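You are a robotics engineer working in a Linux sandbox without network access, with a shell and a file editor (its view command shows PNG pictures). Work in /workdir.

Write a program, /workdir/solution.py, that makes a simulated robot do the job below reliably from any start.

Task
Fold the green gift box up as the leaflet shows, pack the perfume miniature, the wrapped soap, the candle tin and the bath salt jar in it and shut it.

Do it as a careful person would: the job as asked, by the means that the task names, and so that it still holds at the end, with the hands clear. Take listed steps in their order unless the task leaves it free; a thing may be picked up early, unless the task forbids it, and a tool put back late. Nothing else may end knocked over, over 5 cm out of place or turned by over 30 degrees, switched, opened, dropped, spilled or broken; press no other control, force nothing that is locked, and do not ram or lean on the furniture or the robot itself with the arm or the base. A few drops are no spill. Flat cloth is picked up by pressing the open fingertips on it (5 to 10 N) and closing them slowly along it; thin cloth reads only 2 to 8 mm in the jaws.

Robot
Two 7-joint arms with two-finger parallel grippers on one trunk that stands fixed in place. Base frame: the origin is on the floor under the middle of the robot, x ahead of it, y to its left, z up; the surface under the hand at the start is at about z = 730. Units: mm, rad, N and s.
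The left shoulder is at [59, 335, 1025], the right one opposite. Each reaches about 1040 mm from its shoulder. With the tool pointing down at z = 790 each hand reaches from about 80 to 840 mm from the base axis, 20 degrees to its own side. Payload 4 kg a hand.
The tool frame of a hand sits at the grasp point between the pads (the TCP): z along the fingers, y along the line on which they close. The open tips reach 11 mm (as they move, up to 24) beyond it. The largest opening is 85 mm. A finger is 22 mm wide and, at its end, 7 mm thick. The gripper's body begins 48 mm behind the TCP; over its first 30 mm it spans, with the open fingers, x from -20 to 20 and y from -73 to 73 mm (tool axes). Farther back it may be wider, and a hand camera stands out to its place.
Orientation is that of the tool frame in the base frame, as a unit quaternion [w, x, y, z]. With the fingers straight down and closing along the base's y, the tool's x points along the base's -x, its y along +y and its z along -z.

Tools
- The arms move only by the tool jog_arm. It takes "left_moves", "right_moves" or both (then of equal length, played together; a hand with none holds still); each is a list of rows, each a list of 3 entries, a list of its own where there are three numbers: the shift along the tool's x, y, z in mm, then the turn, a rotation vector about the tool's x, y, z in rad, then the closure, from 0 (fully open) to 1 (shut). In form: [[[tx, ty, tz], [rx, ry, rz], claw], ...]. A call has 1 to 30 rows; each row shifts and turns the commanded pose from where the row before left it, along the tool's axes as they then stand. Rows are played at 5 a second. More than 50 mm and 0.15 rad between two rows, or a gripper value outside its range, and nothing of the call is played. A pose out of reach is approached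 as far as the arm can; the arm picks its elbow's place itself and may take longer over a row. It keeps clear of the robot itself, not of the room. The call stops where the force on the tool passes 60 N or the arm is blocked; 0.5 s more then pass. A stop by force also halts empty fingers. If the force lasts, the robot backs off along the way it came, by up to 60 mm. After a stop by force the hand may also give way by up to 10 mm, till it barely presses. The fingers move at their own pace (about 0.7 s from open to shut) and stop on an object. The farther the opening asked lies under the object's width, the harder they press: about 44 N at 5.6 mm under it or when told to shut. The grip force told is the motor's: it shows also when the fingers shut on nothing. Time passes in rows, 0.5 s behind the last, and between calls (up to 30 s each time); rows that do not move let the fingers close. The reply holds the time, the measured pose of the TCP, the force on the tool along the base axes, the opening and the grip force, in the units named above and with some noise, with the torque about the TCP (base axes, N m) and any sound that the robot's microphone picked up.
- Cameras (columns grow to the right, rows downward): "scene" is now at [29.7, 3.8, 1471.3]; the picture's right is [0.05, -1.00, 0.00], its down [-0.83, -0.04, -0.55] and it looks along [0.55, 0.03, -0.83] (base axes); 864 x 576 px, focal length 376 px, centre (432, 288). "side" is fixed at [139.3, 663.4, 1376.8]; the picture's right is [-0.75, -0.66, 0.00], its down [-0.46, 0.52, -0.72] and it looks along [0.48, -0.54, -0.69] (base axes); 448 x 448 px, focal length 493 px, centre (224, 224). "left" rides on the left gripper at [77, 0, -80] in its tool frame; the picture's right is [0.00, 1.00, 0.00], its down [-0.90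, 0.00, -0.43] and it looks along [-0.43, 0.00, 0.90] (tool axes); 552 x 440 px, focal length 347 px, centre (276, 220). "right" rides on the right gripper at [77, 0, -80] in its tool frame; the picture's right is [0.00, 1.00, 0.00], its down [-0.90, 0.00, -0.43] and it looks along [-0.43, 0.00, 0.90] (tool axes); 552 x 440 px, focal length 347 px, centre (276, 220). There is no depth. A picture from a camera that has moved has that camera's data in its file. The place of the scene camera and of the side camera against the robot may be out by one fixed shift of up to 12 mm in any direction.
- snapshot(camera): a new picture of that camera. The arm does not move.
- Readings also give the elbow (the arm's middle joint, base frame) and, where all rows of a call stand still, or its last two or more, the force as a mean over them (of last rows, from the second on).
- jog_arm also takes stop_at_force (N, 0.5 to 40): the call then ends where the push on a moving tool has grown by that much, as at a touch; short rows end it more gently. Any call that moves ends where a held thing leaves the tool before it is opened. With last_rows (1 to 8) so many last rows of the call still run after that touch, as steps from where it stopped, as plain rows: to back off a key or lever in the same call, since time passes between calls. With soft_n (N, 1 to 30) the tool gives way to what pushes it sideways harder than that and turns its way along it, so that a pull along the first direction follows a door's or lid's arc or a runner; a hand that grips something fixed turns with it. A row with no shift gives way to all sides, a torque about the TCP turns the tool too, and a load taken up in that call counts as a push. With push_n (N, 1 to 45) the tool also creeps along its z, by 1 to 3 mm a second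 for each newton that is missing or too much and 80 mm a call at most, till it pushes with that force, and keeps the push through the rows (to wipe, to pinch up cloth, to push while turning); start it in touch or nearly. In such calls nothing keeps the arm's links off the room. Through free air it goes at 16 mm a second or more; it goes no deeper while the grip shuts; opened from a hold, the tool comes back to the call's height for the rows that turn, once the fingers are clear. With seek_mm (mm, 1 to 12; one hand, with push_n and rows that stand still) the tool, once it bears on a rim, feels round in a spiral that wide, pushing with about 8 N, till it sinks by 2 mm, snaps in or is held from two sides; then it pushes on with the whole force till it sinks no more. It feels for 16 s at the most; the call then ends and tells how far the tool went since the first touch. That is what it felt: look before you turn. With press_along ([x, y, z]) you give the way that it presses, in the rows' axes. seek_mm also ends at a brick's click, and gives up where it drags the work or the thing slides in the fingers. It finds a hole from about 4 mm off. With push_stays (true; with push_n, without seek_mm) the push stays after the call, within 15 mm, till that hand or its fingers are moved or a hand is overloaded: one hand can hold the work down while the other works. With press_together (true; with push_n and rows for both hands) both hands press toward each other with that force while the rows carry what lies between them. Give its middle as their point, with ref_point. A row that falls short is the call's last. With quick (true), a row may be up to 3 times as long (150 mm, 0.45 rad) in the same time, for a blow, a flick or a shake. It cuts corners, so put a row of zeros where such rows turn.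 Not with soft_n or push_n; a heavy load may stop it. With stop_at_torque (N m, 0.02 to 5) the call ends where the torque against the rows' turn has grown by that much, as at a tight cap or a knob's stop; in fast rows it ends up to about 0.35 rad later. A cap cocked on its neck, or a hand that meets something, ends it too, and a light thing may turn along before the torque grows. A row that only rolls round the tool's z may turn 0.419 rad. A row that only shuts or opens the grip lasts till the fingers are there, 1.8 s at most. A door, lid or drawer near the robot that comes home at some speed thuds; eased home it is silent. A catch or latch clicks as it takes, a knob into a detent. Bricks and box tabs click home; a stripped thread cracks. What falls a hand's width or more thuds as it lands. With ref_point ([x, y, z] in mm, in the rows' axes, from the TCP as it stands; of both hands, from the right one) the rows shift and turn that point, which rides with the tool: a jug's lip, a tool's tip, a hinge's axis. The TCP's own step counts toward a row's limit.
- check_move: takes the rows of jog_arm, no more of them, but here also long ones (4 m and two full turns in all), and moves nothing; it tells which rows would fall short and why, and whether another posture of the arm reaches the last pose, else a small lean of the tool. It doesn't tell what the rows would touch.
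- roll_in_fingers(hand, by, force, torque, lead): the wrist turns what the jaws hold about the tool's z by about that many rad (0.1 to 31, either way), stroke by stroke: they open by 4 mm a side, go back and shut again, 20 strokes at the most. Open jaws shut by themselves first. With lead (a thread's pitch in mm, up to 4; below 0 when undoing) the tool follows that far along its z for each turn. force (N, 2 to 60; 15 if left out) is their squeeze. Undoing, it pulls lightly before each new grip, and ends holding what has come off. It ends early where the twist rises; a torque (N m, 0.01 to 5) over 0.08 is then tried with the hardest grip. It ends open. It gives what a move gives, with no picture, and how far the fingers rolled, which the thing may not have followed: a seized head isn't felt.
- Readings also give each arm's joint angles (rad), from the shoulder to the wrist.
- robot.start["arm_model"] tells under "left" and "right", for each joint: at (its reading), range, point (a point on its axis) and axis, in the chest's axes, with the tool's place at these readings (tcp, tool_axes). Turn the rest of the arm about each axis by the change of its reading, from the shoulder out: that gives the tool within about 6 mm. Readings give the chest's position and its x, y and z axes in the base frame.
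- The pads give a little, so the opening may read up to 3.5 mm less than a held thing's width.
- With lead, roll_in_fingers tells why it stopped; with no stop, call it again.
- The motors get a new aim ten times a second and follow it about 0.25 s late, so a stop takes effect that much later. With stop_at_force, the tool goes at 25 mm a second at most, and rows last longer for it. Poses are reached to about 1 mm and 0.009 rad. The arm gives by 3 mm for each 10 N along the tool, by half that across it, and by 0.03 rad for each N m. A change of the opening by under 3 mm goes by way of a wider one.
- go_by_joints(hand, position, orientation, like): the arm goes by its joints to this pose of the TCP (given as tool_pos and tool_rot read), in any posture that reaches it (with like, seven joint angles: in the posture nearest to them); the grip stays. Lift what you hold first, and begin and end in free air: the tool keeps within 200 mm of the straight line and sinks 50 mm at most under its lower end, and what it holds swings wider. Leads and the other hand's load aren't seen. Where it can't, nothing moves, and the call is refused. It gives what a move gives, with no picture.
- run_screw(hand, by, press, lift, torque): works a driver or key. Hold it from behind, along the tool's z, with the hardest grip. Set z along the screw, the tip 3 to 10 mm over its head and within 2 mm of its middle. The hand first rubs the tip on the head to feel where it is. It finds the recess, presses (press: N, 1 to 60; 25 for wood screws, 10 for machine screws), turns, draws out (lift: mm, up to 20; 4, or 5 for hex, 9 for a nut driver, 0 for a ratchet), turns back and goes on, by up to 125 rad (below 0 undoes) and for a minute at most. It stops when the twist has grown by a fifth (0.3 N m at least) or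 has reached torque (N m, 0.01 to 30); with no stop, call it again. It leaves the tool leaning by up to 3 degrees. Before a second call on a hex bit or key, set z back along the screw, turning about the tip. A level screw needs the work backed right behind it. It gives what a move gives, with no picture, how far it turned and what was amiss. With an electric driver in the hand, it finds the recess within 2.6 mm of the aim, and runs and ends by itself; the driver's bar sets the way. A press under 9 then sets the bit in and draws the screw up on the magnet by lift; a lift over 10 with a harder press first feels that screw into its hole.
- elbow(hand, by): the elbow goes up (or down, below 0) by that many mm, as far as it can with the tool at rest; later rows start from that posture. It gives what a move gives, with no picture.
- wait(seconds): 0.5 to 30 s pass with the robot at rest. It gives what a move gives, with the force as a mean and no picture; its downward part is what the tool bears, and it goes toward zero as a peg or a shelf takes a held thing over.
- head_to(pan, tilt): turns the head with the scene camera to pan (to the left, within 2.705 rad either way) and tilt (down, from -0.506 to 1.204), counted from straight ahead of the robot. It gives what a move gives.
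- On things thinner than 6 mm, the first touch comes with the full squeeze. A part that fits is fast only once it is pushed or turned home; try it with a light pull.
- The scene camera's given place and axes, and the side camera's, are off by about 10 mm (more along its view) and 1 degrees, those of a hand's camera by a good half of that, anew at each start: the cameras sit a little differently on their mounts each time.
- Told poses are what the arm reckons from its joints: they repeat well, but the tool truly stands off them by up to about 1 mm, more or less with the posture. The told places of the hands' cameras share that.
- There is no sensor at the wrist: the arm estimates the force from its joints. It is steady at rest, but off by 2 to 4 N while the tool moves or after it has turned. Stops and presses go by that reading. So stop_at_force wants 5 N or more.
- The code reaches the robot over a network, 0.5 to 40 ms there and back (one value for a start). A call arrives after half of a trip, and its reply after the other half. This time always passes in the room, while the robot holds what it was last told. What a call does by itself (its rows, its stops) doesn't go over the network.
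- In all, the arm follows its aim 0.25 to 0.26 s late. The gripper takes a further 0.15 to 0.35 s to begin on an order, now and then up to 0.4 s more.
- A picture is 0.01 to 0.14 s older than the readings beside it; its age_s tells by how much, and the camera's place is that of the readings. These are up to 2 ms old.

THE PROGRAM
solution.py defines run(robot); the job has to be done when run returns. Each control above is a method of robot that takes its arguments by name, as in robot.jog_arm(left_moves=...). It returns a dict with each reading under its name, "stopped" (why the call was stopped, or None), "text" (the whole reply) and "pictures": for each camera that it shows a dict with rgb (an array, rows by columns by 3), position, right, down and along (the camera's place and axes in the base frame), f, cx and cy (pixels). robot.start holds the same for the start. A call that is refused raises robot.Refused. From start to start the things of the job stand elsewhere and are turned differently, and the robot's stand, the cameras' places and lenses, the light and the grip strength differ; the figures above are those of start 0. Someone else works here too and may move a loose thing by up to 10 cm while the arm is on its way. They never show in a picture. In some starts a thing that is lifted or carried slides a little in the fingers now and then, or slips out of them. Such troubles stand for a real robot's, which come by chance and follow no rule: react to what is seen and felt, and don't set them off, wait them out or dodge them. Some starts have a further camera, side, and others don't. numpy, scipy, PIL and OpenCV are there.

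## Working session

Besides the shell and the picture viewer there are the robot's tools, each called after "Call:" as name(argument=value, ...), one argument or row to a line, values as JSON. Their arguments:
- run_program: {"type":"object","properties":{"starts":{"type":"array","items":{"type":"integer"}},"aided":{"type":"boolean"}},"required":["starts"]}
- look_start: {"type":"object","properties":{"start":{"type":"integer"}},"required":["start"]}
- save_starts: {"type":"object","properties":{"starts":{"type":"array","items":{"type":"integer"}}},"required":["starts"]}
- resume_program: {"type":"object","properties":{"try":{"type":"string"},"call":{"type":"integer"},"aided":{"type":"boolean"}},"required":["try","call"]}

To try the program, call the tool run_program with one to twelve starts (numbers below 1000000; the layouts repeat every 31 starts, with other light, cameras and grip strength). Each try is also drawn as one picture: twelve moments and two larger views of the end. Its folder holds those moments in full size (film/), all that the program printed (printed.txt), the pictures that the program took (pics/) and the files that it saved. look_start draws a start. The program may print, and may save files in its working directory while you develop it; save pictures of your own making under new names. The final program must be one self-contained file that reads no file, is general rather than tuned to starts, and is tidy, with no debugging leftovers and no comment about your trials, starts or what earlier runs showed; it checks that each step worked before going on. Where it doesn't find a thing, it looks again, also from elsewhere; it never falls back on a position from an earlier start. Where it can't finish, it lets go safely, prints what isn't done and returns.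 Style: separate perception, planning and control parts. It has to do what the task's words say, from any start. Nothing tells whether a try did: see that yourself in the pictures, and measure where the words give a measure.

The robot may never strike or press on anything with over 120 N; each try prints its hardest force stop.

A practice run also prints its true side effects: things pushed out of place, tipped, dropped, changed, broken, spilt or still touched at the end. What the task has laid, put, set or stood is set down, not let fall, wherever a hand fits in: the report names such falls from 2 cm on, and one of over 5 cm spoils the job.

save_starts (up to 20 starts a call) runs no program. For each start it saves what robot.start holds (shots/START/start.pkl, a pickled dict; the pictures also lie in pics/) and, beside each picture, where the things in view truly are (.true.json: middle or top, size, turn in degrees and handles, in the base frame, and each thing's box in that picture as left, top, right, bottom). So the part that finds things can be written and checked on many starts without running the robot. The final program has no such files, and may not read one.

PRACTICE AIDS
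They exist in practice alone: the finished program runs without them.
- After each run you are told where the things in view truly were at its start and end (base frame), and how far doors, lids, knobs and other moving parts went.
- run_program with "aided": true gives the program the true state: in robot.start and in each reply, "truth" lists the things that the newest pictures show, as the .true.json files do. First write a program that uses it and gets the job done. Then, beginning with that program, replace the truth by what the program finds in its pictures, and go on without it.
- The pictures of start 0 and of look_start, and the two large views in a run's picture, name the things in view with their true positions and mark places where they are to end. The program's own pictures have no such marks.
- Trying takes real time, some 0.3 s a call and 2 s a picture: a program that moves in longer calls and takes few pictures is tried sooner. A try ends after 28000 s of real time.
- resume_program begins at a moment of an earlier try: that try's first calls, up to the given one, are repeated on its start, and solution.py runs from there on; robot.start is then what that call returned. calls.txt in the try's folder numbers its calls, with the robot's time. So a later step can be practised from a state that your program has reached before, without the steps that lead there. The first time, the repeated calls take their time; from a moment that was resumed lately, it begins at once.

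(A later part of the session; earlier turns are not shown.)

```bash
cd /workdir && cat src/p0_head.py src/p1_model.py
```

```text
"""Fold the green gift box, pack the four goods in it and shut it.

Parts: model (the card blank and the goods), perception (cameras), planning (reach, clearance,
where to put the box and the hands), control (arm motions) and the job (steps and their checks).
Units are mm, N and degrees unless a name says otherwise.
"""
import itertools
from collections import Counter
from contextlib import suppress
from dataclasses import dataclass

import cv2
import numpy as np
from scipy.sparse import csr_matrix
from scipy.sparse.csgraph import dijkstra
from scipy.spatial import ConvexHull, cKDTree
from scipy.spatial.transform import Rotation

TABLE_Z = 730.0
HANDS = ("left", "right")
UP = np.array([0.0, 0.0, 1.0])


class Trouble(Exception):
    """A step did not go as it should."""


def vec(*values):
    return np.array(values, float)


def unit(v):
    v = np.asarray(v, float)
    return v / np.maximum(np.linalg.norm(v, axis=-1, keepdims=True), 1e-9)


def turn(axis, degrees):
    return Rotation.from_rotvec(unit(axis) * np.radians(degrees)).as_matrix()


def heading(degrees):
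    """Level unit vector at an angle from the x axis."""
    a = np.radians(degrees)
    return np.stack([np.cos(a), np.sin(a), np.zeros_like(a)], -1)


def bearing(v):
    v = np.asarray(v, float)
    return np.degrees(np.arctan2(v[..., 1], v[..., 0]))


def wrap(degrees, period=360.0):
    return (degrees + period / 2) % period - period / 2


def other(hand):
    return "right" if hand == "left" else "left"


def frame(pose):
    """Origin on the table and axes of a pose (x, y, yaw), or of an array of poses."""
    pose = np.asarray(pose, float)
    x, y = heading(pose[..., 2]), heading(pose[..., 2] + 90)
    origin = np.concatenate([pose[..., :2], np.full(pose.shape[:-1] + (1,), TABLE_Z)], -1)
    return origin, np.stack([x, y, np.broadcast_to(UP, x.shape)], -1)


def to_base(pose, points):
    origin, axes = frame(pose)
    return origin + np.asarray(points, float) @ axes.T


def to_local(pose, points):
    origin, axes = frame(pose)
    return (np.asarray(points, float) - origin) @ axes


def hull_distance(outline, points):
    """How far the points lie outside the convex hull of the outline, seen from above."""
    planes = ConvexHull(outline[:, :2]).equations
    return (points[..., :2] @ planes[:, :2].T + planes[:, 2]).max(-1)


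# ======================================================================================
# Model. Box frame: origin on the table under the floor's middle, +y toward the lid.
# ======================================================================================

CARD = 3.0


def _mirrored(half):
    return list(half) + [(-x, y) for x, y in reversed(half)]


def _panels():
    """name: (parent, point on the hinge, way from the hinge into the panel, flat outline)"""
    panels = {
        "floor": (None, None, None, _mirrored([(96.5, -76.5), (96.5, 76.5)])),
        "front wall": ("floor", (0, -76.5), (0, -1), _mirrored([(98, -114.5), (98, -76.5)])),
        "wall top": ("front wall", (0, -114.5), (0, -1), _mirrored([(98, -121.5), (98, -114.5)])),
        "inner wall": ("wall top", (0, -121.5), (0, -1), _mirrored(
            [(36, -158), (37, -161), (71, -161), (72, -158), (91, -158), (94, -121.5)])),
        "back wall": ("floor", (0, 76.5), (0, 1), _mirrored([(96.5, 76.5), (96.5, 114.5)])),
        "lid": ("back wall", (0, 114.5), (0, 1), _mirrored([(92.7, 114.5), (92.7, 258.6)])),
        "flap": ("lid", (0, 257.7), (0, 1), _mirrored([(87.4, 257.7), (75.7, 288.1)])),
    }
    for name, s in (("left", -1), ("right", 1)):
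        def sided(outline):
            return [(s * x, y) for x, y in outline]
        panels[name + " side"] = ("floor", (s * 96.5, 0), (s, 0), sided(
            [(96.5, -73.3), (134.8, -73.3), (134.8, 73.3), (96.5, 73.3)]))
        panels[name + " front ear"] = (name + " side", (0, -73.3), (0, -1), sided(
            [(99.3, -73.3), (99.3, -122.5), (123, -122.5), (132.9, -103), (132.9, -73.3)]))
        panels[name + " back ear"] = (name + " side", (0, 73.3), (0, 1), sided(
            [(99.3, 73.3), (132.9, 73.3), (132.9, 99.4), (123, 118.9), (99.3, 118.9)]))
        panels[name + " wing"] = ("lid", (s * 92, 0), (s, 0), sided(
            [(92, 120.8), (103.3, 125.6), (112.7, 136), (122.1, 154), (122.1, 240.1), (92, 251.9)]))
    return panels


PANELS = _panels()
FRONT_STRIP = ("front wall", "wall top", "inner wall")
ROLLING = FRONT_STRIP + ("back wall", "lid")    # hinges that fold in a chain
TABS = 2        # each clicks as it drops into its slot
ROLLED = 75.0   # the front wall stays steeper than this only when the inner wall is down behind it


def carried_by(names):
    """Some panels, and all that hang on them."""
    names = list(names)
    for name, (parent, *_) in PANELS.items():
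        if parent in names and name not in names:
            names.append(name)
    return names


def panel_frames(angles):
    """For each panel the turn and shift that take flat points (z from mid-card) to the box frame."""
    frames = {}
    for name, (parent, hinge, way, _) in PANELS.items():
        if parent is None:
            frames[name] = np.eye(3), UP * CARD / 2
            continue
        rot, shift = frames[parent]
        fold = turn(np.cross(vec(*way, 0), UP), angles.get(name, 0.0))
        hinge = vec(*hinge, 0)
        frames[name] = rot @ fold, shift + rot @ (hinge - fold @ hinge)
    return frames


class Blank:
    """The flat card: which panel lies where, and points along the panels' edges."""

    NAMES = list(PANELS)
    CORNER, SCALE = vec(-140, -170), 2.0

    def __init__(self):
        self.map = np.full((940, 560), -1, np.int16)
        for index, name in enumerate(self.NAMES):
            outline = (np.array(PANELS[name][3]) - self.CORNER) * self.SCALE - 0.5
            cv2.fillPoly(self.map, [np.round(outline * 8).astype(np.int32)], index, shift=3)
        owner, points, normals = [], [], []
        for index, name in enumerate(self.NAMES):
            outline = np.array(PANELS[name][3], float)
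            following = np.roll(outline, -1, 0)
            spin = np.sign(np.sum(outline[:, 0] * following[:, 1] - outline[:, 1] * following[:, 0]))
            for a, b in zip(outline, following):
                length = np.linalg.norm(b - a)
                if length > 8:
                    for s in np.linspace(3, length - 3, int(length / 4)):
                        owner.append(index)
                        points.append([*(a + (b - a) * s / length), 0])
                        normals.append(spin * vec(b[1] - a[1], a[0] - b[0], 0) / length)
        self.owner, self.points, self.normals = np.array(owner), np.array(points), np.array(normals)
        self.is_cut = self.panel_at(self.points + self.normals * 0.9) < 0

    def owned_by(self, panels):
        return np.isin(self.owner, [self.NAMES.index(name) for name in panels or self.NAMES])

    def panel_at(self, flat):
        col, row = np.floor((flat[..., :2] - self.CORNER) * self.SCALE).astype(int).T
        inside = (col >= 0) & (col < self.map.shape[1]) & (row >= 0) & (row < self.map.shape[0])
        return np.where(inside, self.map[row * inside, col * inside], -1)

    def placed(self, pose, angles):
        """Turns and shifts of all panels in the base frame, in the order of NAMES."""
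        origin, axes = frame(pose)
        frames = panel_frames(angles)
        return (np.array([axes @ frames[n][0] for n in self.NAMES]),
                np.array([origin + axes @ frames[n][1] for n in self.NAMES]))

    def edges(self, pose, angles):
        rots, shifts = self.placed(pose, angles)
        return np.einsum("nij,nj->ni", rots[self.owner], self.points) + shifts[self.owner]

    def first_hit(self, rots, shifts, eye, rays):
        """Distance along each ray to the nearest panel (inf where there is none)."""
        nearest = np.full(len(rays), np.inf)
        for index, (rot, shift) in enumerate(zip(rots, shifts)):
            start, way = (eye - shift) @ rot, rays @ rot
            slope = np.where(np.abs(way[:, 2]) < 1e-6, 1e-6, way[:, 2])
            for face in (-CARD / 2, CARD / 2):
                far = (face - start[2]) / slope
                hit = (far > 0) & (self.panel_at(start + way * far[:, None]) == index)
                nearest = np.where(hit, np.minimum(nearest, far), nearest)
        return nearest


BLANK = Blank()

# Colours as ((red - green) / red, (red - blue) / red) with the table taken as neutral.
CREAM, WOOD = (0.04, 0.125), (0.15, 0.31)


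@dataclass(frozen=True)
class Good:
    """One thing to pack. Its frame lies under the middle of its label, +y along its length."""
    name: str
    size: tuple     # width, length and height of the body
    label: tuple    # width and length of the cream label on top
    colour: tuple   # of the top round the label
    is_round: bool
    slot: tuple     # its place in the box
    cap: float = 0  # how far a cap stands out at one end

    @property
    def outline(self):
        """Size of the space to keep the fingers out of."""
        return self.size[0], self.size[1] + 2 * self.cap, 40


GOODS = (
    Good("perfume miniature", (40, 48, 22), (31, 27), (0.25, 0.71), False, (-42, 28), 19),
    Good("wrapped soap", (42, 62, 22), (32, 30), (0.29, 0.23), False, (42, 28)),
    Good("candle tin", (47, 47, 25), (40, 40), (0.0, 0.0), True, (-45, -27)),
    Good("bath salt jar", (41, 41, 26), (33, 33), (0.28, -0.3), True, (47, -27)),
)
BOARD = (170.0, 200.0, 8.0)
LEAFLET = (420.0, 193.0, 265.0)
LEAFLET_SLOPE = 0.7     # how far its face recedes for each mm of height
DRAWING_PITCH, DRAWING_ROWS = 136.0, (45.0, 117.0, 188.0)

TIP = 24.0      # shut fingertips beyond the grasp point
WRIST = 309.5   # wrist's middle behind the grasp point
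CAMERA_PLACE, CAMERA_VIEW = vec(77, 0, -80 - TIP), vec(-0.43, 0, 0.9)     # from the shut fingertips


def hand_balls(opening=0.0):
    """Balls (x, y, z, radius) in the tool frame that wrap a hand up to its wrist."""
    balls = [(0, 0, -90, 42), (0, 0, -130, 44), (0, 0, -175, 46), (0, 0, -220, 46), (0, 0, -265, 46),
             (0, 0, -WRIST, 50), (-40, 0, -103, 21)]
    for s in (-1, 1):
        balls += [(0, s * (opening / 2 + 3), 14, 11), (0, s * (opening / 2 + 3), -3, 13),
                  (0, s * (opening / 2 + 4), -24, 20), (0, s * (22 + opening / 4), -46, 22),
                  (0, s * (42 + opening / 8), -63, 22), (82, s * 24, -99, 23)]
    return np.array(balls, float)
```

```bash
cd /workdir && cat src/p3_plan.py
```

```text
# ======================================================================================
# Planning. A hand's pose is the place of its shut fingertips and its axes.
# ======================================================================================

SHOULDERS = {"left": vec(59, 335, 1025), "right": vec(59, -335, 1025)}
UPPER_ARM, FOREARM = 420.0, 314.0
AWKWARD, IMPOSSIBLE = 1.7, 50.0
GRASP_HEIGHT = 3.0
SHUT_BALLS = hand_balls() - [0, 0, TIP, 0]
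OUTER_BALLS = SHUT_BALLS[[0, 2, 5, 7, 12, 18]]


def hand_axes(camera, toward=0.0, lean=0.0):
    """Axes of a hand with its camera to one bearing and its top leaning toward another."""
    upright = np.stack([heading(camera), -heading(camera + 90.0), -UP], 1)
    return turn(heading(toward + 90.0), lean) @ upright


PARKED = {"left": (vec(330, 410, 950), hand_axes(-25)), "right": (vec(330, -410, 950), hand_axes(25))}


def split_axes(axes):
    """The reverse of hand_axes: the camera's bearing and the lean as a rotation vector."""
    across = np.cross(-UP, axes[:, 2])
    lean = unit(across) * np.arcsin(min(np.linalg.norm(across), 1.0))
    return bearing(Rotation.from_rotvec(-lean).apply(axes[:, 0].copy())), lean


def balls_at(tips, axes, balls=SHUT_BALLS):
    return tips[..., None, :] + np.einsum("...ij,bj->...bi", axes, balls[:, :3])


def hands_gap(tips_a, axes_a, tips_b, axes_b):
    apart = balls_at(tips_a, axes_a)[..., None, :] - balls_at(tips_b, axes_b)[..., None, :, :]
    return (np.linalg.norm(apart, axis=-1) - SHUT_BALLS[:, 3:] - SHUT_BALLS[:, 3]).min((-1, -2))


def excess(value, easy, limit):
    """Cost that grows from 0 at `easy` to 1 at `limit` and leaps beyond."""
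    part = np.maximum((value - easy) / (limit - easy), 0)
    return part ** 2 + IMPOSSIBLE * (part > 1)


def forearm_at(hand, tips, axes):
    """Three points from the wrist toward the elbow, with the elbow up."""
    wrist = tips - axes[..., 2] * (TIP + WRIST)
    span = wrist - SHOULDERS[hand]
    reach, along = np.linalg.norm(span, axis=-1, keepdims=True), unit(span)
    upper = (UPPER_ARM ** 2 - FOREARM ** 2 + reach ** 2) / (2 * reach)
    rise = np.sqrt(np.maximum(UPPER_ARM ** 2 - upper ** 2, 0))
    back = unit(along * (upper - reach) + unit(UP - along * along[..., 2:]) * rise)
    return np.stack([wrist + back * length for length in (0, 95, 190)], -2)


def posture(hand, forearm, axes):
    """Reach (mm), wrist bend and wrist roll (degrees) of an arm."""
    forward = unit(forearm[..., 0, :] - forearm[..., 1, :])
    bend = np.degrees(np.arccos(np.clip(np.sum(forward * axes[..., 2], -1), -1, 1)))
    hinge = np.cross(forward, axes[..., 2])
    roll = np.degrees(np.arctan2(np.sum(hinge * axes[..., 0], -1), -np.sum(hinge * axes[..., 1], -1)))
    return np.linalg.norm(forearm[..., 0, :] - SHOULDERS[hand], axis=-1), bend, roll


def crowding(left, right):
    """Cost of two forearms that are near each other or crossed."""
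    apart = np.min([np.sum((left[..., i, :] - right[..., j, :]) ** 2, -1) for i in range(3) for j in range(3)], 0)
    between = (left - right)[..., 0, :2]
    aside = [np.sum(between * unit((arm[..., 0, :] - SHOULDERS[hand])[..., 1::-1]) * [-1, 1], -1)
             for hand, arm in zip(HANDS, (left, right))]
    return excess(np.sqrt(apart), 165, 112) + excess(np.maximum(*aside), 70, 10)


@dataclass
class Block:
    """Something to keep clear of: a cuboid on the table whose -y face may lean back."""
    pose: np.ndarray
    size: tuple
    slope: float = 0.0

    def gap(self, points):
        x, y, z = np.moveaxis(to_local(self.pose, points), -1, 0)
        before = (self.slope * z - self.size[1] / 2 - y) / np.hypot(1, self.slope)
        outside = np.stack([abs(x) - self.size[0] / 2, np.maximum(before, y - self.size[1] / 2), z - self.size[2]])
        return np.linalg.norm(np.maximum(outside, 0), axis=0) + np.minimum(outside.max(0), 0)

    def corners(self):
        return to_base(self.pose, [(x * self.size[0] / 2, y * self.size[1] / 2, 0) for x in (-1, 1) for y in (-1, 1)])


def walls(pose):
    """The standing walls of the open box."""
    return [Block(vec(*to_base(pose, (x, y, 0))[:2], pose[2]), (*size, 41)) for x, y, size in (
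        (0, -73, (196, 10)), (-96.5, 0, (3, 150)), (96.5, 0, (3, 150)), (-72, 72, (48, 5)), (72, 72, (48, 5)))]


class Room:
    """The things round the box, and the part of the table that is known to be there."""

    BORNE = vec(*[(x, y, 0) for x in (-90, 90) for y in (-72, 225)])

    def __init__(self):
        self.blocks = {"trunk": Block(vec(0, 0, 0), (260, 500, 900))}
        self.table = np.empty((0, 3))

    def add(self, name, block):
        self.blocks[name] = block
        self.note_table(block.corners())

    def note_table(self, points):
        points = np.concatenate([self.table, points])
        self.table = points[ConvexHull(points[:, :2]).vertices]

    def gap(self, points, ignore=None):
        return np.min([block.gap(points) for name, block in self.blocks.items() if name != ignore], 0)

    def over_edge(self, points):
        return hull_distance(self.table, points)

    def strain(self, hand, tips, axes, ignore=None):
        """Cost of a hand's pose: reach, wrist angles and nearness to things."""
        reach, bend, roll = posture(hand, forearm_at(hand, tips, axes), axes)
        gap = (self.gap(balls_at(tips, axes, OUTER_BALLS), ignore) - OUTER_BALLS[:, 3]).min(-1)
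        return (excess(reach, 620, 720) + excess(reach, 370, 280) + excess(bend, 38, 16) + excess(bend, 95, 112)
                + excess(abs(roll), 120, 158) + excess(gap, 35, 8) + IMPOSSIBLE * (reach > UPPER_ARM + FOREARM))


def glide(room, hand, start, end):
    """Tips and axes from one pose to another, turning whichever way round is easier on the wrist."""
    (first, first_lean), (last, last_lean) = split_axes(start[1]), split_axes(end[1])
    short = wrap(last - first)

    def poses(swing, count):
        leans = Rotation.from_rotvec(np.linspace(first_lean, last_lean, count)).as_matrix()
        return np.linspace(start[0], end[0], count), leans @ [hand_axes(c) for c in np.linspace(first, first + swing, count)]
    swing = min((short, short - np.copysign(360, short)),
                key=lambda swing: room.strain(hand, *poses(swing, 25)).mean() + abs(swing) / 1000)
    turned = np.radians(abs(swing)) + np.linalg.norm(last_lean - first_lean)
    return lambda count: poses(swing, count + 1), int(max(np.linalg.norm(end[0] - start[0]) / 44, turned / 0.135)) + 1


def transit(room, starts, ends):
    """Paths for both hands from one pair of poses to another, clear of each other and of the room."""
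    def apart(poses, hand, distance):
        wrists = {h: tip - axes[:, 2] * 150 for h, (tip, axes) in poses.items()}
        return poses[hand][0] + unit((wrists[hand] - wrists[other(hand)]) * [1, 1, 0]) * distance, poses[hand][1]

    def homeward(poses, hand, distance):
        way = PARKED[hand][0] - poses[hand][0]
        return poses[hand][0] + unit(way) * min(distance, np.linalg.norm(way)), poses[hand][1]

    def together(firsts, lasts):
        glides = {hand: glide(room, hand, firsts[hand], lasts[hand]) for hand in HANDS}
        count = max(count for _, count in glides.values())
        return {hand: poses(count) for hand, (poses, _) in glides.items()}

    def cost(legs):
        left, right = ([np.concatenate([leg[hand][part] for leg in legs]) for part in (0, 1)] for hand in HANDS)
        costs = (excess(hands_gap(*left, *right), 35, 5) + room.strain("left", *left) + room.strain("right", *right)
                 + crowding(forearm_at("left", *left), forearm_at("right", *right)))
        return costs.max() + costs.sum() / 30 + len(costs) / 100

    options = []
    for dodge, distance in [(apart, 0), (apart, 60), (apart, 130), (homeward, 100), (homeward, 220), (homeward, 600)]:
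        first, last = ({hand: dodge(poses, hand, distance) for hand in HANDS} for poses in (starts, ends))
        ways_out = [together(starts, first), together(last, ends)] if distance else []
        for halfway in [[]] + [[{hand: last[hand], other(hand): first[other(hand)]}] for hand in HANDS]:
            stops = [first] + halfway + [last]
            options.append(ways_out[:1] + [together(*pair) for pair in zip(stops, stops[1:])] + ways_out[1:])
    legs = min(options, key=cost)
    return {hand: [pose for leg in legs for pose in list(zip(*leg[hand]))[1:]] for hand in HANDS}


def viewpoint(room, hand, target, distance, turns):
    """The easiest pose from which the hand's camera looks at a target; `turns` are counted from the arm's way."""
    ahead = bearing(target - SHOULDERS[hand])
    poses = []
    for swing, lean in itertools.product(turns, (0, 10, 20, 30, 40)):
        axes = hand_axes(ahead + swing, ahead + 180, lean)
        poses.append((target - axes @ (CAMERA_PLACE + CAMERA_VIEW * distance), axes, lean / 60))
    return min(poses, key=lambda pose: room.strain(hand, *pose[:2]) + pose[2])[:2]


def spread_out(poses, points):
    """Box-frame points (any shape) at each of many box poses."""
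    origins, frames = frame(poses)
    return np.einsum("pij,...j->p...i", frames, points) + origins.reshape(-1, *[1] * (points.ndim - 1), 3)


class Role:
    """The ways in which one hand can play its part: for each, its key poses in the box frame and a cost."""

    def __init__(self, ways, costs=None, farthest=1200):
        self.tips = np.array([[tip for tip, _ in way] for way in ways], float)
        self.axes = np.array([[axes for _, axes in way] for way in ways])
        self.costs = np.zeros(len(ways)) if costs is None else np.array(costs, float)
        self.farthest = farthest

    def keep(self, which):
        self.tips, self.axes, self.costs = self.tips[which], self.axes[which], self.costs[which]

    def at(self, room, hand, poses):
        """For each box pose and way: the cost, and the forearm's places."""
        tips, axes = spread_out(poses, self.tips), np.einsum("pij,nkjl->pnkil", frame(poses)[1], self.axes)
        lever = np.linalg.norm((tips[..., 0, :] - SHOULDERS[hand])[..., :2], axis=-1)
        off_table = (self.tips[:, 0, 2] < CARD) * (room.over_edge(tips[..., 0, :]) > 8)
        return (room.strain(hand, tips, axes).max(-1) + self.costs + excess(lever, self.farthest - 170, self.farthest)
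                + off_table, forearm_at(hand, tips, axes))


def working(tips, options):
    """Passing the tips with one attitude. An option is (camera, toward, lean, shift of the tips, cost)."""
    return Role([[(np.add(tip, shift), hand_axes(*attitude)) for tip in tips] for *attitude, shift, _ in options],
                [option[-1] for option in options])


def upright(tips, cameras):
    return working(tips, [(camera, 0, 0, 0, 0) for camera in cameras])


def edge_on(tips, outward, play, most_twist):
    """Pushing at a card's edge: the hand may turn or lean along the edge, and shift along it."""
    attitudes = [(0, 0, 0), (-most_twist, 0, 0.3), (most_twist, 0, 0.3), (0, -14, 0.4), (0, 14, 0.4)]
    return working(tips, [(outward + side + twist, outward + 90, lean, heading(outward + 90) * shift,
                           cost + abs(shift) / 200) for side in (0, 180) for twist, lean, cost in attitudes
                          for shift in {0, -play, play}])


def holding(spots, angles, farthest):
    """Pressing on one of the spots at any lean that clears the standing panels; a far hand can't press hard."""
    leans = [(0, 0), *itertools.product(range(0, 360, 45), (14, 27))]
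    options = list(itertools.product(enumerate(spots), range(0, 360, 45), leans))
    role = Role([[((*spot, CARD + lean / 6), hand_axes(camera, toward, lean))]
                 for (_, spot), camera, (toward, lean) in options],
                [0.15 * rank + lean / 150 for (rank, _), _, (_, lean) in options], farthest)
    edges = to_local((0, 0, 0), BLANK.edges((0, 0, 0), angles)[::3])
    edges = np.concatenate([edges[edges[:, 2] > 12], [(0, 0, -999)]])
    gap = cKDTree(edges).query(balls_at(role.tips[:, 0], role.axes[:, 0]))[0] - SHUT_BALLS[:, 3]
    role.costs += excess(gap.min(1), 16, 4)
    return role


@dataclass
class Stance:
    """Which hand works in a step and in which of its ways, and each hand's key poses in the box frame."""
    cost: float
    worker: str
    way: int
    keys: dict


class Step:
    """One step of the leaflet: the hinge angles that it should leave, the least that will do, and the hands' parts."""

    def __init__(self, picture, name, motion, where, leaves, goal, worker, helper=None):
        self.name, self.motion, self.where, self.leaves, self.goal = name, motion, where, leaves, goal
        self.picture, self.worker, self.helper = picture, worker, helper
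        self.misses = {hand: np.zeros(len(worker.costs)) for hand in HANDS}     # how often each way has failed
        if helper:
            gap = hands_gap(worker.tips[:, None], worker.axes[:, None], helper.tips, helper.axes).min(-1)
            aside = np.abs(np.cross(unit(worker.tips[:, 0] - worker.tips[:, -1])[:, None],
                                    worker.tips[:, None, 0] - helper.tips[:, 0])[..., 2])
            pairs = excess(gap, 38, 8) + helper.costs + (motion == "raise_flap") * excess(aside, 0, 60)
            useful = (pairs < 1.3).any(0)
            self.pairs = (pairs - helper.costs)[:, useful]
            helper.keep(useful)

    def choices(self, room, poses):
        """The likeliest choices at each box pose: costs, and for each the hand, its way and the helper's way."""
        costs, choices, rows = [], [], np.arange(len(poses))[:, None]
        for number, hand in enumerate(HANDS):
            cost, arm = self.worker.at(room, hand, poses)
            cost = cost + 0.4 * self.misses[hand]
            if self.motion == "pack":
                cost = cost + room.strain(hand, to_base(room.blocks["board"].pose, UP * 90), PARKED[hand][1])
            way = helper_way = np.indices(cost.shape)[1]
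            if self.helper:
                helper_cost, helper_arm = self.helper.at(room, other(hand), poses)
                cost = (cost[:, :, None] + helper_cost[:, None] + self.pairs).reshape(len(poses), -1)
                best = np.argpartition(cost, min(80, cost.shape[1] - 1))[:, :80]
                way, helper_way = np.unravel_index(best, self.pairs.shape)
                arms = {hand: arm[rows, way], other(hand): helper_arm[rows, helper_way]}
                cost = cost[rows, best] + crowding(**arms).max(-1)
            costs.append(cost)
            choices.append(np.stack([np.full_like(way, number), way, helper_way], -1))
        return np.concatenate(costs, 1), np.concatenate(choices, 1)

    def stance(self, room, pose):
        costs, choices = self.choices(room, pose[None])
        hand, way, helper_way = choices[0, np.argmin(costs)]
        keys = {HANDS[hand]: list(zip(self.worker.tips[way], self.worker.axes[way]))}
        if self.helper:
            keys[HANDS[1 - hand]] = list(zip(self.helper.tips[helper_way], self.helper.axes[helper_way]))
        return Stance(costs.min(), HANDS[hand], way, keys)


def leaflet_steps():
    """The steps in the leaflet's order."""
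    steps, angles, sides = [], {}, (("left", -1), ("right", 1))

    def add(picture, name, motion, where, leaves, goal, worker, spots=None):
        angles.update(leaves)
        helper = spots and holding(spots, angles, {"roll_wall": 710, "raise_flap": 790}.get(motion, 1200))
        steps.append(Step(picture, name, motion, where, leaves, goal, worker, helper))

    def add_flap(picture, name, hinge, outward, length, leaves, goal, spots):
        tips = [vec(*hinge, 0) + heading(outward) * out + UP * z for out, z in ((length + 22, 1), (-16, 10))]
        add(picture, name, "raise_flap", (heading(outward), length), leaves, {name: goal},
            edge_on(tips, outward, 30, 30), spots)

    for side, s in sides:
        leaves = {side + " side": 89, side + " front ear": -38, side + " back ear": -38}
        add_flap(2, side + " side", (s * 96.5, 0), 90 - s * 90, 38.5, leaves, 83, [(-s * 5, 0), (-s * 30, 0), (-s * 52, 0)])
    ear_options = [(camera, toward, lean, 0, lean / 40 + camera % 180 / 600) for camera in range(0, 360, 90)
                   for toward, lean in ((0, 0), (0, 12), (90, 12), (180, 12), (270, 12))]
    for (side, sx), (end, sy) in itertools.product(sides, (("back", 1), ("front", -1))):
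        name = f"{side} {end} ear"
        tips = [(sx * 140, sy * 70, 10), (sx * 96, sy * 112, 12), (sx * 68, sy * 52, 16)]
        add(3, name, "swing_ear", (sx, sy), {name: 93 if sy > 0 else 85}, {name: 85 if sy > 0 else 70},
            working(tips, ear_options), [(-sx * 5, -sy * 10), (-sx * 40, -sy * 35)])
    add(4, "front wall", "roll_wall", (), dict.fromkeys(FRONT_STRIP, 90), {"front wall": ROLLED},
        edge_on([(0, -180, 1), (0, -88, 65), (0, -40, 4)], 270, 0, 8), [(0, 35), (0, 52), (-35, 45), (35, 45)])
    for side, s in sides:
        add_flap(6, side + " wing", (s * 92, 196), 90 - s * 90, 29.5, {side + " wing": 95}, 87,
                 [(-s * 5, 196), (-s * 30, 196), (-s * 52, 196)])
    add_flap(6, "flap", (0, 257.7), 90, 30, {"flap": 52}, 42, [(0, 165), (0, 145), (0, 125)])
    add(6.5, "goods", "pack", (), {}, {}, upright([(x, y, 10) for x in (-42, 42) for y in (-27, 28)], range(0, 360, 90)))
    back = [((0, 300, 1), 0), ((0, 160, 120), 20), ((0, 118, 8), 20), ((0, 82, 25), 16), ((0, 72, 42), 0)]
    front = [((2, -22, 5), 10)] * 3 + [((0, -87, 8), 28), ((0, -72, 45), 3)]
    twists = (0, -15, 15, -30, 30)
    steps.append(Step(7, "lid", "shut_lid", (), {"back wall": 88, "lid": 93, "flap": 86},
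                      {"back wall": 80, "lid": 82},
                      Role([[(tip, hand_axes(90, 90, lean)) for tip, lean in back]]),
                      Role([[(tip, hand_axes(270 + twist, 270, lean)) for tip, lean in front] for twist in twists],
                           [abs(twist) / 50 for twist in twists])))
    return steps


def due(steps):
    """The steps that may come next: those of the first one's picture in the leaflet."""
    return [step for step in steps if step.picture == steps[0].picture]


def pose_costs(room, steps, poses):
    """For each box pose, the cost of going on there; steps that need the box moved again count as AWKWARD."""
    total, alive = np.zeros(len(poses)), np.ones(len(poses), bool)
    for number, (_, group) in enumerate(itertools.groupby(steps, lambda step: step.picture)):
        group = list(group)
        costs = np.full((len(group), len(poses)), AWKWARD)
        for first in range(0, alive.sum(), 200):
            chunk = np.flatnonzero(alive)[first:first + 200]
            costs[:, chunk] = [step.choices(room, poses[chunk])[0].min(1) for step in group]
        total += np.minimum(costs, AWKWARD).sum(0) + (number == 0) * costs.min(0)
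        alive &= costs.max(0) < AWKWARD
    return total


def plan_grasp(room, good, place, foot_z, box_pose, neighbours):
    """(hand, its pose at the good, its opening, its axes at the slot in the box frame), for the least strain."""
    tip = vec(*place[:2], foot_z + GRASP_HEIGHT)
    slot = to_base(box_pose, (*good.slot, CARD + GRASP_HEIGHT))
    cameras = np.arange(0, 360, 15) if good.is_round else place[2] + vec(90, 270)

    def gap(camera):
        fingers = tip + np.outer((-1, 1), heading(camera + 90)) * (good.size[0] / 2 + 14) + UP * 12
        return min(block.gap(fingers).min() for block in neighbours) - 12

    options = []
    for hand, lean in itertools.product(HANDS, (0, -12, 12)):
        def axes(camera):
            return hand_axes(camera, camera, lean)

        def at_good(camera):
            return room.strain(hand, tip, axes(camera), ignore="board") + excess(gap(camera), 12, -6)

        def at_slot(camera):
            return room.strain(hand, slot, axes(box_pose[2] + camera))
        pick, put = min(cameras, key=at_good), min((90, 270) if good.is_round else (0, 180), key=at_slot)
        opening = good.size[0] + np.interp(gap(pick), [-6, 0], [9, 18])
        options.append((at_good(pick) + at_slot(put) + abs(lean) / 12, hand, (tip, axes(pick)), opening, axes(put)))
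    return min(options, key=lambda option: option[0])[1:]


def slide_route(room, pose, angles, steps):
    """Where to slide the box for the steps: (gain, hand, its grip on a standing side, box poses on the way)."""
    ticks = [np.arange(-400, 401, 20.0)] * 2 + [np.arange(-210, 211, 10.0)]
    ticks = [t[(t == 0) | ((t + at > low) & (t + at < high))] + at
             for t, at, low, high in zip(ticks, pose, (280, -200, -999), (720, 420, 999))]
    shape = tuple(map(len, ticks))
    poses = np.stack(np.meshgrid(*ticks, indexing="ij"), -1).reshape(-1, 3)
    start = np.argmin(np.abs(poses - pose).sum(1))
    outline = to_local(pose, BLANK.edges(pose, angles)[BLANK.is_cut][::5]) * [1, 1, 0]
    gap = room.gap(spread_out(poses, outline)).min(1)
    hazard = excess(gap, 35, min(8, gap[start] - 1)) + excess(room.over_edge(poses), -60, 0)
    index = np.arange(len(poses)).reshape(shape)
    padded = np.pad(index, 1, constant_values=-1)
    links = []
    for move in itertools.product((0, 1, 2), repeat=3):
        ends = padded[tuple(slice(m, m + n) for m, n in zip(move, shape))]
        links.append(np.stack([index, ends])[:, (ends >= 0) & (ends != index)])
    first, second = np.concatenate(links, 1)
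    lengths = np.linalg.norm((poses[first] - poses[second]) * [1, 1, 3], axis=1)
    routes = []
    for hand, (side, s), camera in itertools.product(HANDS, (("left", -1), ("right", 1)), (90, 270)):
        if 70 < angles.get(side + " side", 0) < 105:
            grip = upright([(s * 96.5, 0, 12)], [camera])
            cost = hazard + grip.at(room, hand, poses)[0][:, 0]
            free = (cost[first] < IMPOSSIBLE) & (cost[second] < IMPOSSIBLE)
            graph = csr_matrix(((lengths * (1 + cost[second]))[free], (first[free], second[free])), (len(poses),) * 2)
            routes.append((hand, grip, *dijkstra(graph, indices=start, return_predecessors=True)))
    if not routes:
        return 0.0, None, None, []
    effort = np.array([route[2] for route in routes]) / 1200
    borne = room.over_edge(spread_out(poses, room.BORNE)).max(1) < 3
    goals = np.flatnonzero((np.isfinite(effort.min(0)) & borne & (gap > 25)) | (index.ravel() == start))
    totals = pose_costs(room, steps, poses[goals]) + effort.min(0)[goals]
    way = [goals[np.argmin(totals)]]
    hand, grip, _, previous = routes[np.argmin(effort[:, way[0]])]
    while way[-1] != start:
        way.append(previous[way[-1]])
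    gain = pose_costs(room, steps, pose[None])[0] - totals.min()
    return gain, hand, (grip.tips[0, 0], grip.axes[0, 0]), poses[way[::-1]]
```

```bash
cd /workdir && cat src/p4_control.py
```

```text
# ======================================================================================
# Control
# ======================================================================================

JOINT_GIVE = vec(1.0, 1.0, 1.0, 1.0, 1.6, 1.6, 1.6) * 1e-6     # rad per N mm
HAND_GIVE = vec(0.22, 0.22, 0.32)                               # mm per N along the tool's axes
MOST_GIVE = 29.0
FULL_OPENING = 85.0
PAD = vec(*[(x, y, 0) for x in (-10.6, 10.6) for y in (-6.5, 6.5)])
FINGERS = np.concatenate([PAD, [(x, y, -6) for x in (-7.5, 7.5) for y in (-12.5, 12.5)]])


def tip_retreat(opening):
    """How far the fingertips draw back as they open."""
    return 56.7 - np.sqrt(57.0 ** 2 - (opening / 2 - 6) ** 2)


class Arms:
    """Both arms: what they were told, what they report and how they give under load."""

    def __init__(self, robot):
        self.robot, self.reply, self.model = robot, robot.start, robot.start["arm_model"]
        self.aims = {hand: self.pose(hand) for hand in HANDS}
        self.openings = dict.fromkeys(HANDS, FULL_OPENING)
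        self.clicks = 0
        self.is_cramped = False     # an arm has come to its limits, or to the other arm

    def call(self, control, **arguments):
        try:
            self.reply = getattr(self.robot, control)(**arguments)
        except self.robot.Refused as refusal:
            self.aims = {hand: self.pose(hand) for hand in HANDS}
            raise Trouble(f"{control} was refused: {refusal}") from refusal
        self.clicks += self.reply["text"].count("click")

    def pose(self, hand):
        axes = Rotation.from_quat(np.roll(self.reply[hand + "_tool_rot"], -1)).as_matrix()
        return vec(*self.reply[hand + "_tool_pos"]) + axes[:, 2] * TIP, axes

    def width(self, hand):
        return self.reply[hand + "_grip_width"]

    def balls(self):
        """Balls (x, y, z, radius) that wrap both arms."""
        balls = []
        for hand in HANDS:
            (tip, axes), elbow = self.pose(hand), vec(*self.reply[hand + "_elbow"])
            own = hand_balls(self.width(hand))
            balls.append(np.c_[tip + (own[:, :3] - UP * TIP) @ axes.T, own[:, 3]])
            for end, radius in ((tip - axes[:, 2] * (TIP + WRIST), 55), (SHOULDERS[hand], 68)):
                balls.append(np.c_[np.linspace(elbow, end, 8), np.full(8, radius)])
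        return np.concatenate(balls)

    def give(self, hand):
        """The matrix that takes a force at the fingertips to how far they yield."""
        model, (tip, axes) = self.model[hand], self.pose(hand)
        rot, shift = np.transpose(self.reply["chest axes"]), vec(*self.reply["chest position"])
        levers = []
        for point, axis, at, now in zip(model["point"], model["axis"], model["at"], self.reply[hand + "_joint angles"]):
            levers.append(np.cross(rot @ unit(axis), tip - rot @ point - shift))
            step = turn(axis, np.degrees(now - at))
            rot, shift = rot @ step, shift + rot @ (point - step @ point)
        return np.transpose(levers) * JOINT_GIVE @ levers + axes * HAND_GIVE @ axes.T

    def lag(self, hand):
        """How far the fingertips stay short of their aim."""
        return self.aims[hand][0] - self.pose(hand)[0]

    def rows(self, paths, pace):
        """The jog rows that lead the hands together through their poses, `pace` mm a row at most."""
        rows = {hand: [] for hand in paths}
        for index in range(max(map(len, paths.values()))):
            legs, count = {}, 1
            for hand, path in paths.items():
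                (tip, axes), (new_tip, new_axes) = self.aims[hand], path[min(index, len(path) - 1)]
                spin = Rotation.from_matrix(axes.T @ new_axes).as_rotvec()
                count = max(count, np.linalg.norm(new_tip - tip) / pace, np.linalg.norm(spin) / 0.14)
                legs[hand], self.aims[hand] = (tip, axes, new_tip - tip, spin), (new_tip, new_axes)
            count = int(np.ceil(count - 1e-6))
            for hand, (tip, axes, shift, spin) in legs.items():
                step = Rotation.from_rotvec(spin / count).as_matrix()
                for _ in range(count):
                    move = axes.T @ shift / count - (step[:, 2] - UP) * TIP
                    rows[hand].append([move.tolist(), (spin / count).tolist(), 1 - self.openings[hand] / FULL_OPENING])
                    axes = axes @ step
        return rows

    def play(self, paths, pace=45.0):
        rows = self.rows(paths, pace)
        for first in range(0, len(next(iter(rows.values()))), 30):
            self.call("jog_arm", **{hand + "_moves": rows[hand][first:first + 30] for hand in paths})
            short = "out of reach" in self.reply["text"]
            if short or self.reply["stopped"]:
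                self.is_cramped |= short
                self.aims.update({hand: self.pose(hand) for hand in paths})
                raise Trouble(self.reply["stopped"] or "a pose was out of reach")

    def play_free(self, paths, pace=45.0):
        """Move through free air, and take up the small error with which the hands arrive."""
        self.play({hand: list(path) + [path[-1]] for hand, path in paths.items()}, pace)
        for hand in paths:
            if np.linalg.norm(self.lag(hand)) > 6:
                raise Trouble(f"the {hand} hand did not arrive")
            self.aims[hand] = self.pose(hand)[0], self.aims[hand][1]

    def grip(self, hand, opening):
        self.openings[hand] = float(np.clip(opening, 0, FULL_OPENING))
        self.play({hand: [self.aims[hand]]})

    def wait(self, seconds):
        self.call("wait", seconds=seconds)

    def rise(self, height):
        """Take off any push, then lift both hands straight up to a height over the table."""
        poses = {hand: (self.pose(hand)[0], self.aims[hand][1]) for hand in HANDS}
        if max(np.linalg.norm(self.lag(hand)) for hand in HANDS) > 3:
            self.play({hand: [(tip + UP, axes)] for hand, (tip, axes) in poses.items()}, 8)
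        self.play({hand: [(tip + UP * max(TABLE_Z + height - tip[2], 0), axes)]
                   for hand, (tip, axes) in poses.items()}, 25)

    def unwind(self):
        """Park both hands by the joints, in the plain elbow-up posture."""
        for hand in sorted(HANDS, key=lambda hand: -np.linalg.norm(self.pose(hand)[0] - PARKED[hand][0])):
            (tip, axes), side = PARKED[hand], 1 if hand == "left" else -1
            swing = -side * np.radians(bearing(tip - SHOULDERS[hand]))
            roll = wrap(np.pi - side * np.radians(bearing(-axes[:, 0])) - swing, 2 * np.pi)
            self.call("go_by_joints", hand=hand, position=(tip - axes[:, 2] * TIP).tolist(),
                      orientation=np.roll(Rotation.from_matrix(axes).as_quat(), 1).tolist(),
                      like=[swing, 0.5, 0, 1.5, 0, 1.1, roll])
            self.aims[hand] = self.pose(hand) if self.reply["stopped"] else (tip, axes)
            self.grip(hand, 0)
        self.is_cramped = False


def set_down(arms, hand):
    """Lower what a hand holds till it is borne, and open the fingers."""
    tip, axes = arms.pose(hand)
    arms.aims[hand] = tip, axes
    for z in np.arange(tip[2], TABLE_Z - 4, -5.0):
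        arms.play({hand: [(vec(*tip[:2], z), axes)]})
        if arms.lag(hand)[2] < -2.5:
            break
    arms.grip(hand, arms.width(hand) + 14)


class Finger:
    """One hand, addressed in the box frame."""

    def __init__(self, arms, hand, box):
        self.arms, self.hand, self.box = arms, hand, box

    def axes(self):
        return frame(self.box.pose)[1].T @ self.arms.aims[self.hand][1]

    def tip(self):
        return to_local(self.box.pose, self.arms.pose(self.hand)[0])

    def aim(self, tip, push=(0, 0, 0), axes=None):
        """The pose to ask for so that the tip, held back at `tip`, pushes with the force `push`."""
        turned = frame(self.box.pose)[1]
        give = self.arms.give(self.hand) @ turned @ push
        give *= MOST_GIVE / max(np.linalg.norm(give), MOST_GIVE)
        return to_base(self.box.pose, tip) + give, turned @ (self.axes() if axes is None else axes)

    def touching(self, point, normal, axes=None, corners=FINGERS):
        """Where the tip is when the fingers touch, at `point`, a surface with that outward normal."""
        corners = corners @ (self.axes() if axes is None else axes).T
        heights = corners @ normal
        weights = np.exp((heights.min() - heights) / 1.2)
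        corner = weights @ corners / weights.sum()
        return point - corner + normal * (corner @ normal - heights.min())

    def follow(self, aims, pace=45.0):
        self.arms.play({self.hand: aims}, pace)

    def move(self, tip, push=(0, 0, 0), pace=25.0):
        self.follow([self.aim(tip, push)], pace)

    def move_free(self, tip, pace=25.0):
        self.arms.play_free({self.hand: [self.aim(tip)]}, pace)

    def stand_off(self, out):
        """From a point on the table to the tip, when the pad stands there and faces against `out`."""
        pad = PAD @ self.axes().T
        return -out * (pad @ out).min() - UP * pad[:, 2].min()


def swung(out, degrees):
    """The ways along a panel and toward which it turns, when it is folded up by an angle."""
    a = np.radians(degrees)
    return out * np.cos(a) + UP * np.sin(a), UP * np.cos(a) - out * np.sin(a)


def hold_down(finger, spot, force, brace=(0, 0, 0)):
    """Press on the card at a spot (x, y, height of its surface)."""
    tip = vec(*spot[:2], finger.touching(vec(*spot), UP)[2])
    finger.move(tip - UP, pace=4)
    finger.move(tip, brace - UP * force, pace=6)
    if abs(finger.tip()[2] - tip[2]) > 6:
        raise Trouble("the holding finger did not land on the card")


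def find_edge(finger, edge, out, force):
    """Slide the pad over the table against a cut edge and push on it; returns where the tip then is."""
    tip = edge + finger.stand_off(out)
    finger.move_free(tip + out * 9 + UP * 7)
    finger.move(tip + out * 9 - UP * 5, pace=4)
    sunk = tip[2] - finger.tip()[2]
    if sunk > 2.8:  # the finger is past the table's edge, and has to get over it first
        finger.follow([finger.aim(tip + UP + out * distance) for distance in (9, 9, -4)], 4)
    tip[2] -= min(sunk, 0.7)
    expected = tip @ out
    finger.move(tip - out * 4, -UP * 5, pace=4)
    for _ in range(4):
        finger.move(tip, -out * force - UP * 3, pace=4)
        short = (finger.tip() - tip) @ out
        tip = tip + out * short
        if abs(tip @ out - expected) > 10:
            raise Trouble("the card's edge was not where it was seen")
        if abs(short) < 1.2:
            break
    return tip


def loosen_edge(finger, tip, out, force):
    """Lift a pushed edge a little and let it sink gently, so that it stays just off the table; push on it anew."""
    finger.follow([finger.aim(tip + UP * z, -out * force) for z in (8, 5)]
                  + [finger.aim(tip + UP * 4), finger.aim(tip + UP * 3 + out * 3)], 2)
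    finger.follow([finger.aim(tip + out * 3, -UP * 2), finger.aim(tip, -out * force - UP * 2)], 3)


def lift_edge(finger, tip, out, length, force, lead):
    """Lead a pushed edge up round its hinge to 60 degrees; friction makes it follow."""
    pivot, aims = tip - out * length + UP * 0.5, []
    for angle in np.linspace(0, 61, int(11 + length / 11) + 1)[1:]:
        along, ahead = swung(out, angle)
        tip = pivot + along * length + ahead * lead * np.interp(angle, [0, 14, 25, 60], [0, 0.7, 0.9, 0.4])
        aims.append(finger.aim(tip, -along * force * np.interp(angle, [25, 60], [1, 0.8])))
    finger.follow(aims)


def crease(finger, hinge, out, length, angle, force, seconds):
    """Push a half-raised panel upright and on to `angle`, so that it stands when it has sprung back."""
    radius, stand_off = 0.7 * length, finger.stand_off(out)

    def on_panel(degrees):
        along, ahead = swung(out, degrees)
        return finger.touching(hinge + UP * CARD / 2 + along * radius - ahead * CARD / 2, -ahead)

    def pressing(degrees, push):
        return finger.aim(on_panel(degrees), swung(out, degrees)[1] * push)
    clear = hinge + stand_off + out * (length + 6)
    finger.follow([finger.aim(clear + UP * max(finger.tip()[2] - 4, 5)), finger.aim(clear + UP * 5)], 12)
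    finger.follow([finger.aim(hinge + stand_off + out * length * np.cos(np.radians(d))
                              + UP * np.interp(d, [25, 90], [5, radius]), -out * 6) for d in np.linspace(25, 80, 8)]
                  + [pressing(d, np.interp(d, [80, angle - 20, angle], [4, min(force, 8), force]))
                     for d in np.linspace(84, angle, int((angle - 80) / 9) + 1)])
    for _ in range(3):
        short = (on_panel(angle) - finger.tip()) @ swung(out, angle)[1]
        if short < 0.6:
            break
        force += min(2.2 * short, 5)
        finger.follow([pressing(angle, force)])
    finger.arms.wait(seconds)
    finger.follow([pressing(d, 0) for d in np.linspace(angle - 10, 70, 5)]
                  + [finger.aim(hinge + stand_off + out * 24 + UP * radius)])


def swing_ear(finger, sx, sy, angle, force, seconds):
    """Sweep an ear in round its upright hinge."""
    def pressing(degrees, push):
        a = np.radians(degrees)
        along, normal = vec(-sx * np.sin(a), sy * np.cos(a), 0), vec(sx * np.cos(a), sy * np.sin(a), 0)
        point = vec(96.5 * sx, 73.3 * sy, np.interp(degrees, [20, 110], [10, 16])) + along * 27
        return finger.aim(point + normal * (CARD / 2 - (FINGERS @ finger.axes().T @ normal).min()), -normal * push)
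    finger.follow([pressing(-65, 0)] + [pressing(d, np.interp(d, [angle - 20, angle], [2, force]))
                                        for d in np.linspace(-65, angle, 19)], 15)
    finger.arms.wait(seconds)
    finger.follow([pressing(d, 0) for d in np.linspace(angle - 15, 55, 7)])


def square_side(finger, sx, sy):
    """From beside a folded ear, go round the corner and push its side upright again."""
    out = vec(sx, 0, 0)
    upright = finger.touching(vec(97.5 * sx, 48 * sy, 0), out) * [1, 1, 0] + UP * 26
    finger.follow([finger.aim(upright + out * 17 + vec(0, sy * 52, 0)), finger.aim(upright + out * 17)], 25)
    finger.follow([finger.aim(upright, -out * 4)] * 2 + [finger.aim(upright + out * 8)], 5)


def roll_wall(finger, wall, top, inner):
    """Push the front strip upright from the angles that it has, then over the ears and down to the box's floor."""
    out = vec(0, -1, 0)

    def leading(y, z, push=(0, 0, 0)):
        return finger.aim(vec(0, y, z) + finger.stand_off(out), push)

    def trailing(y, z, push=(0, 0, 0)):
        return finger.aim(vec(0, y, z) + finger.stand_off(-out), push)
    if wall > ROLLED:
        aims = [leading(-160, 62), trailing(-52, 62)]
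    elif top + inner > 60:
        corners = [out * 78 + swung(out, angle)[0] * 38 for angle in np.linspace(min(wall, 80), 90, 6)]
        finger.follow([leading(corners[0][1] - 22, corners[0][2] - 10)] + [leading(y, z - 8) for _, y, z in corners], 15)
        finger.follow([leading(y, z) for y, z in ((-78, 36), (-76.5, 42), (-72, 42), (-69, 40), (-65, 37), (-48, 36))], 1.5)
        if finger.arms.lag(finger.hand) @ frame(finger.box.pose)[1] @ out < -9:
            raise Trouble("the finger did not get over the front wall")
        aims = [trailing(y, z, -out * 4 - UP * 12) for y, z in np.linspace((-70, 44), (-62, 41), 3)]
        aims += [trailing(y, z, -UP * 8) for y, z in np.linspace((-60, 36), (-54, 22), 4)]
    else:
        aims = []
        for angle in np.arange(wall, 56, 8.0):
            along = swung(out, angle + top + inner)[0]
            _, y, z = out * 76.5 + swung(out, angle)[0] * 38 + swung(out, angle + top)[0] * 7 + along * 26
            aims += [leading(y - 20, z)] * (not aims) + [leading(y, z)]
        aims += [leading(y, z) for y, z in ((-108, 68), (-98, 66), (-88, 65), (-78, 64))]
        for angle in np.arange(35, 131, 5.0):
            along, ahead = swung(out, 90 + angle)
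            point = vec(0, -76.5, 39.5) + 7 * swung(out, 90 + angle / 2)[0] + along * 28 - ahead * CARD / 2
            aims.append(finger.aim(finger.touching(point, -ahead, corners=PAD), ahead * 6))
    finger.follow(aims + [trailing(-52, z, out * 3 - UP * 4) for z in np.linspace(20, CARD, 7)], 15)


def push_tabs(finger):
    """Work the inner wall's foot to its slots, dragging up and down on it in turn, then press on the wall's top."""
    out, low = vec(0, -1, 0), finger.tip()[2] + 0.5
    ramp = [(force, 0.25) for force in (10, 16, 20, 23, 25, 25)]
    for force, drag in ramp + [(22, -0.5), (25, 0.45), (25, 0.45)] * 6 + [(22, -0.5)]:
        finger.move((0, finger.tip()[1] - 1, low), (out + UP * drag) * force, pace=3)
        if finger.arms.clicks >= TABS or finger.tip()[1] < -66:     # home, or the box is sliding
            break
    wall = min(finger.tip()[1] - 14, -73)
    finger.move(finger.tip() - out * 6, pace=6)
    finger.follow([finger.aim((0, finger.tip()[1], 54)), finger.aim((0, wall, 50))], 25)
    hold_down(finger, (0, wall, 41), 22)


def on_lid(wall, lid, distance):
    """A point on the lid's outer face at a distance from its hinge, for angles of back wall and lid."""
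    back = vec(0, 1, 0)
    along, ahead = swung(back, wall + lid)
    return vec(0, 76.5, CARD / 2) + swung(back, wall)[0] * 38 + along * distance - ahead * CARD / 2


class LidHand:
    """A hand at the back (side 1) or front (side -1) of the box, led by the pad's edge that faces it."""

    def __init__(self, finger, side):
        self.finger, self.side, self.camera = finger, side, split_axes(finger.axes())[0]

    def aim(self, point, lean, push=(0, 0, 0)):
        axes = hand_axes(self.camera, 90 * self.side, lean)
        return self.finger.aim(self.finger.touching(vec(*point), vec(0, self.side, 0), axes, PAD), push, axes)

    def trace(self, points, lean, pace=45.0, push=(0, 0, 0)):
        """Lead the edge through points (y, z) in the box's middle plane."""
        self.finger.follow([self.aim((0, *point), lean, push) for point in points], pace)

    def carry(self, keys, rows=4):
        """Lead the edge over the lid by keys (back wall's angle, lid's angle, distance, lift, lean)."""
        aims = []
        for first, last in zip(keys, keys[1:]):
            for wall, lid, distance, lift, lean in np.linspace(first, last, rows + 1)[1:]:
                aims.append(self.aim(on_lid(wall, lid, distance) + UP * lift, lean))
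        self.finger.follow(aims)


def crease_lid(back):
    """With the floor held down, raise the lid and fold it till it and the back wall stay half raised."""
    find_edge(back.finger, vec(0, 259.2, 0), vec(0, 1, 0), 10)
    back.carry([(0, 0, 138, 0, 0), (4, 12, 138, 0, 0), (9, 28, 139, 0, 0), (12, 46, 140, 0, 0)])
    back.trace([(270, 100), (290, 16)], 0, 20)
    back.carry([(0, 14, 165, -22, 0), (0, 15, 143, -22, 0), (8, 38, 143, -22, 8), (10, 62, 121, 0, 20),
                (9, 83, 105, 0, 20), (3, 89, 50, 0, 20), (0, 88, 10, 0, 20)])
    back.trace([(114, 8), (112, 8)] + [on_lid(a, 0, 0)[1:] + [-2.5 - 1.5 * np.sin(np.radians(a)), 9]
                                       for a in (4, 8, 12, 16, 21, 26, 31, 36, 41, 46)], 20)
    back.finger.arms.wait(2)
    back.trace([(100, 26), (110, 18), (125, 12), (160, 12)], 20)


def crease_back_wall(back, front):
    """With the front hand as a stop, push the back wall upright."""
    front.trace([(-96, 55)], 28)
    front.trace([(-96, 12), (-90, 12)], 28, 15)
    front.trace([(-78, 12)], 28, 4)
    points = [(76.5 + 38 * np.cos(np.radians(a)) - 6, 1.5 + 38 * np.sin(np.radians(a)) - np.interp(a, [22, 45, 90], [7, 8, 12]))
              for a in np.linspace(28, 98, 12)]
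    back.trace([(140, 9), (122, 9), (113, 9), (109, 9)] + points, 16)
    back.finger.arms.wait(4)
    back.trace([(80, 27), (92, 26), (105, 24), (120, 24)], 16)


def pin_lid(back):
    """Bring the lid over and pin its hinge down on the back ears."""
    back.carry([(30, 50, 17, 0, 16), (48, 50, 17, 0, 16), (66, 54, 17, 0, 16), (84, 60, 17, 0, 16),
                (92, 66, 17, 0, 16), (92, 72, 17, -2, 16)])
    back.finger.follow([back.aim((0, 60, 45.5), 16, vec(0, -2, -24))], 3)


def tuck_lid(back, front):
    """Push the flap in over the front wall, let the lid sink, and press it home."""
    front.trace([(-104, 30)], 20)
    front.trace([(y, 45) for y in (-104, -92, -87, -83, -79, -75, -71, -67, -64, -61)], 3)
    back.finger.follow([back.aim((0, y, z), lean, vec(0, -5, -26))
                        for y, z, lean in np.linspace((62, 45.5, 16), (61, 41, 0), 7)[1:]])
    front.finger.follow([front.aim((x, -61, 45), 3) for x in (20, -20, 0)], 7)
    front.trace([(-70, 45), (-80, 48), (-85, 75), (-40, 80)], 3, 20)
    front.trace([(-40, 37)], 3, 6, -UP * 8)
    back.finger.arms.wait(5)
```

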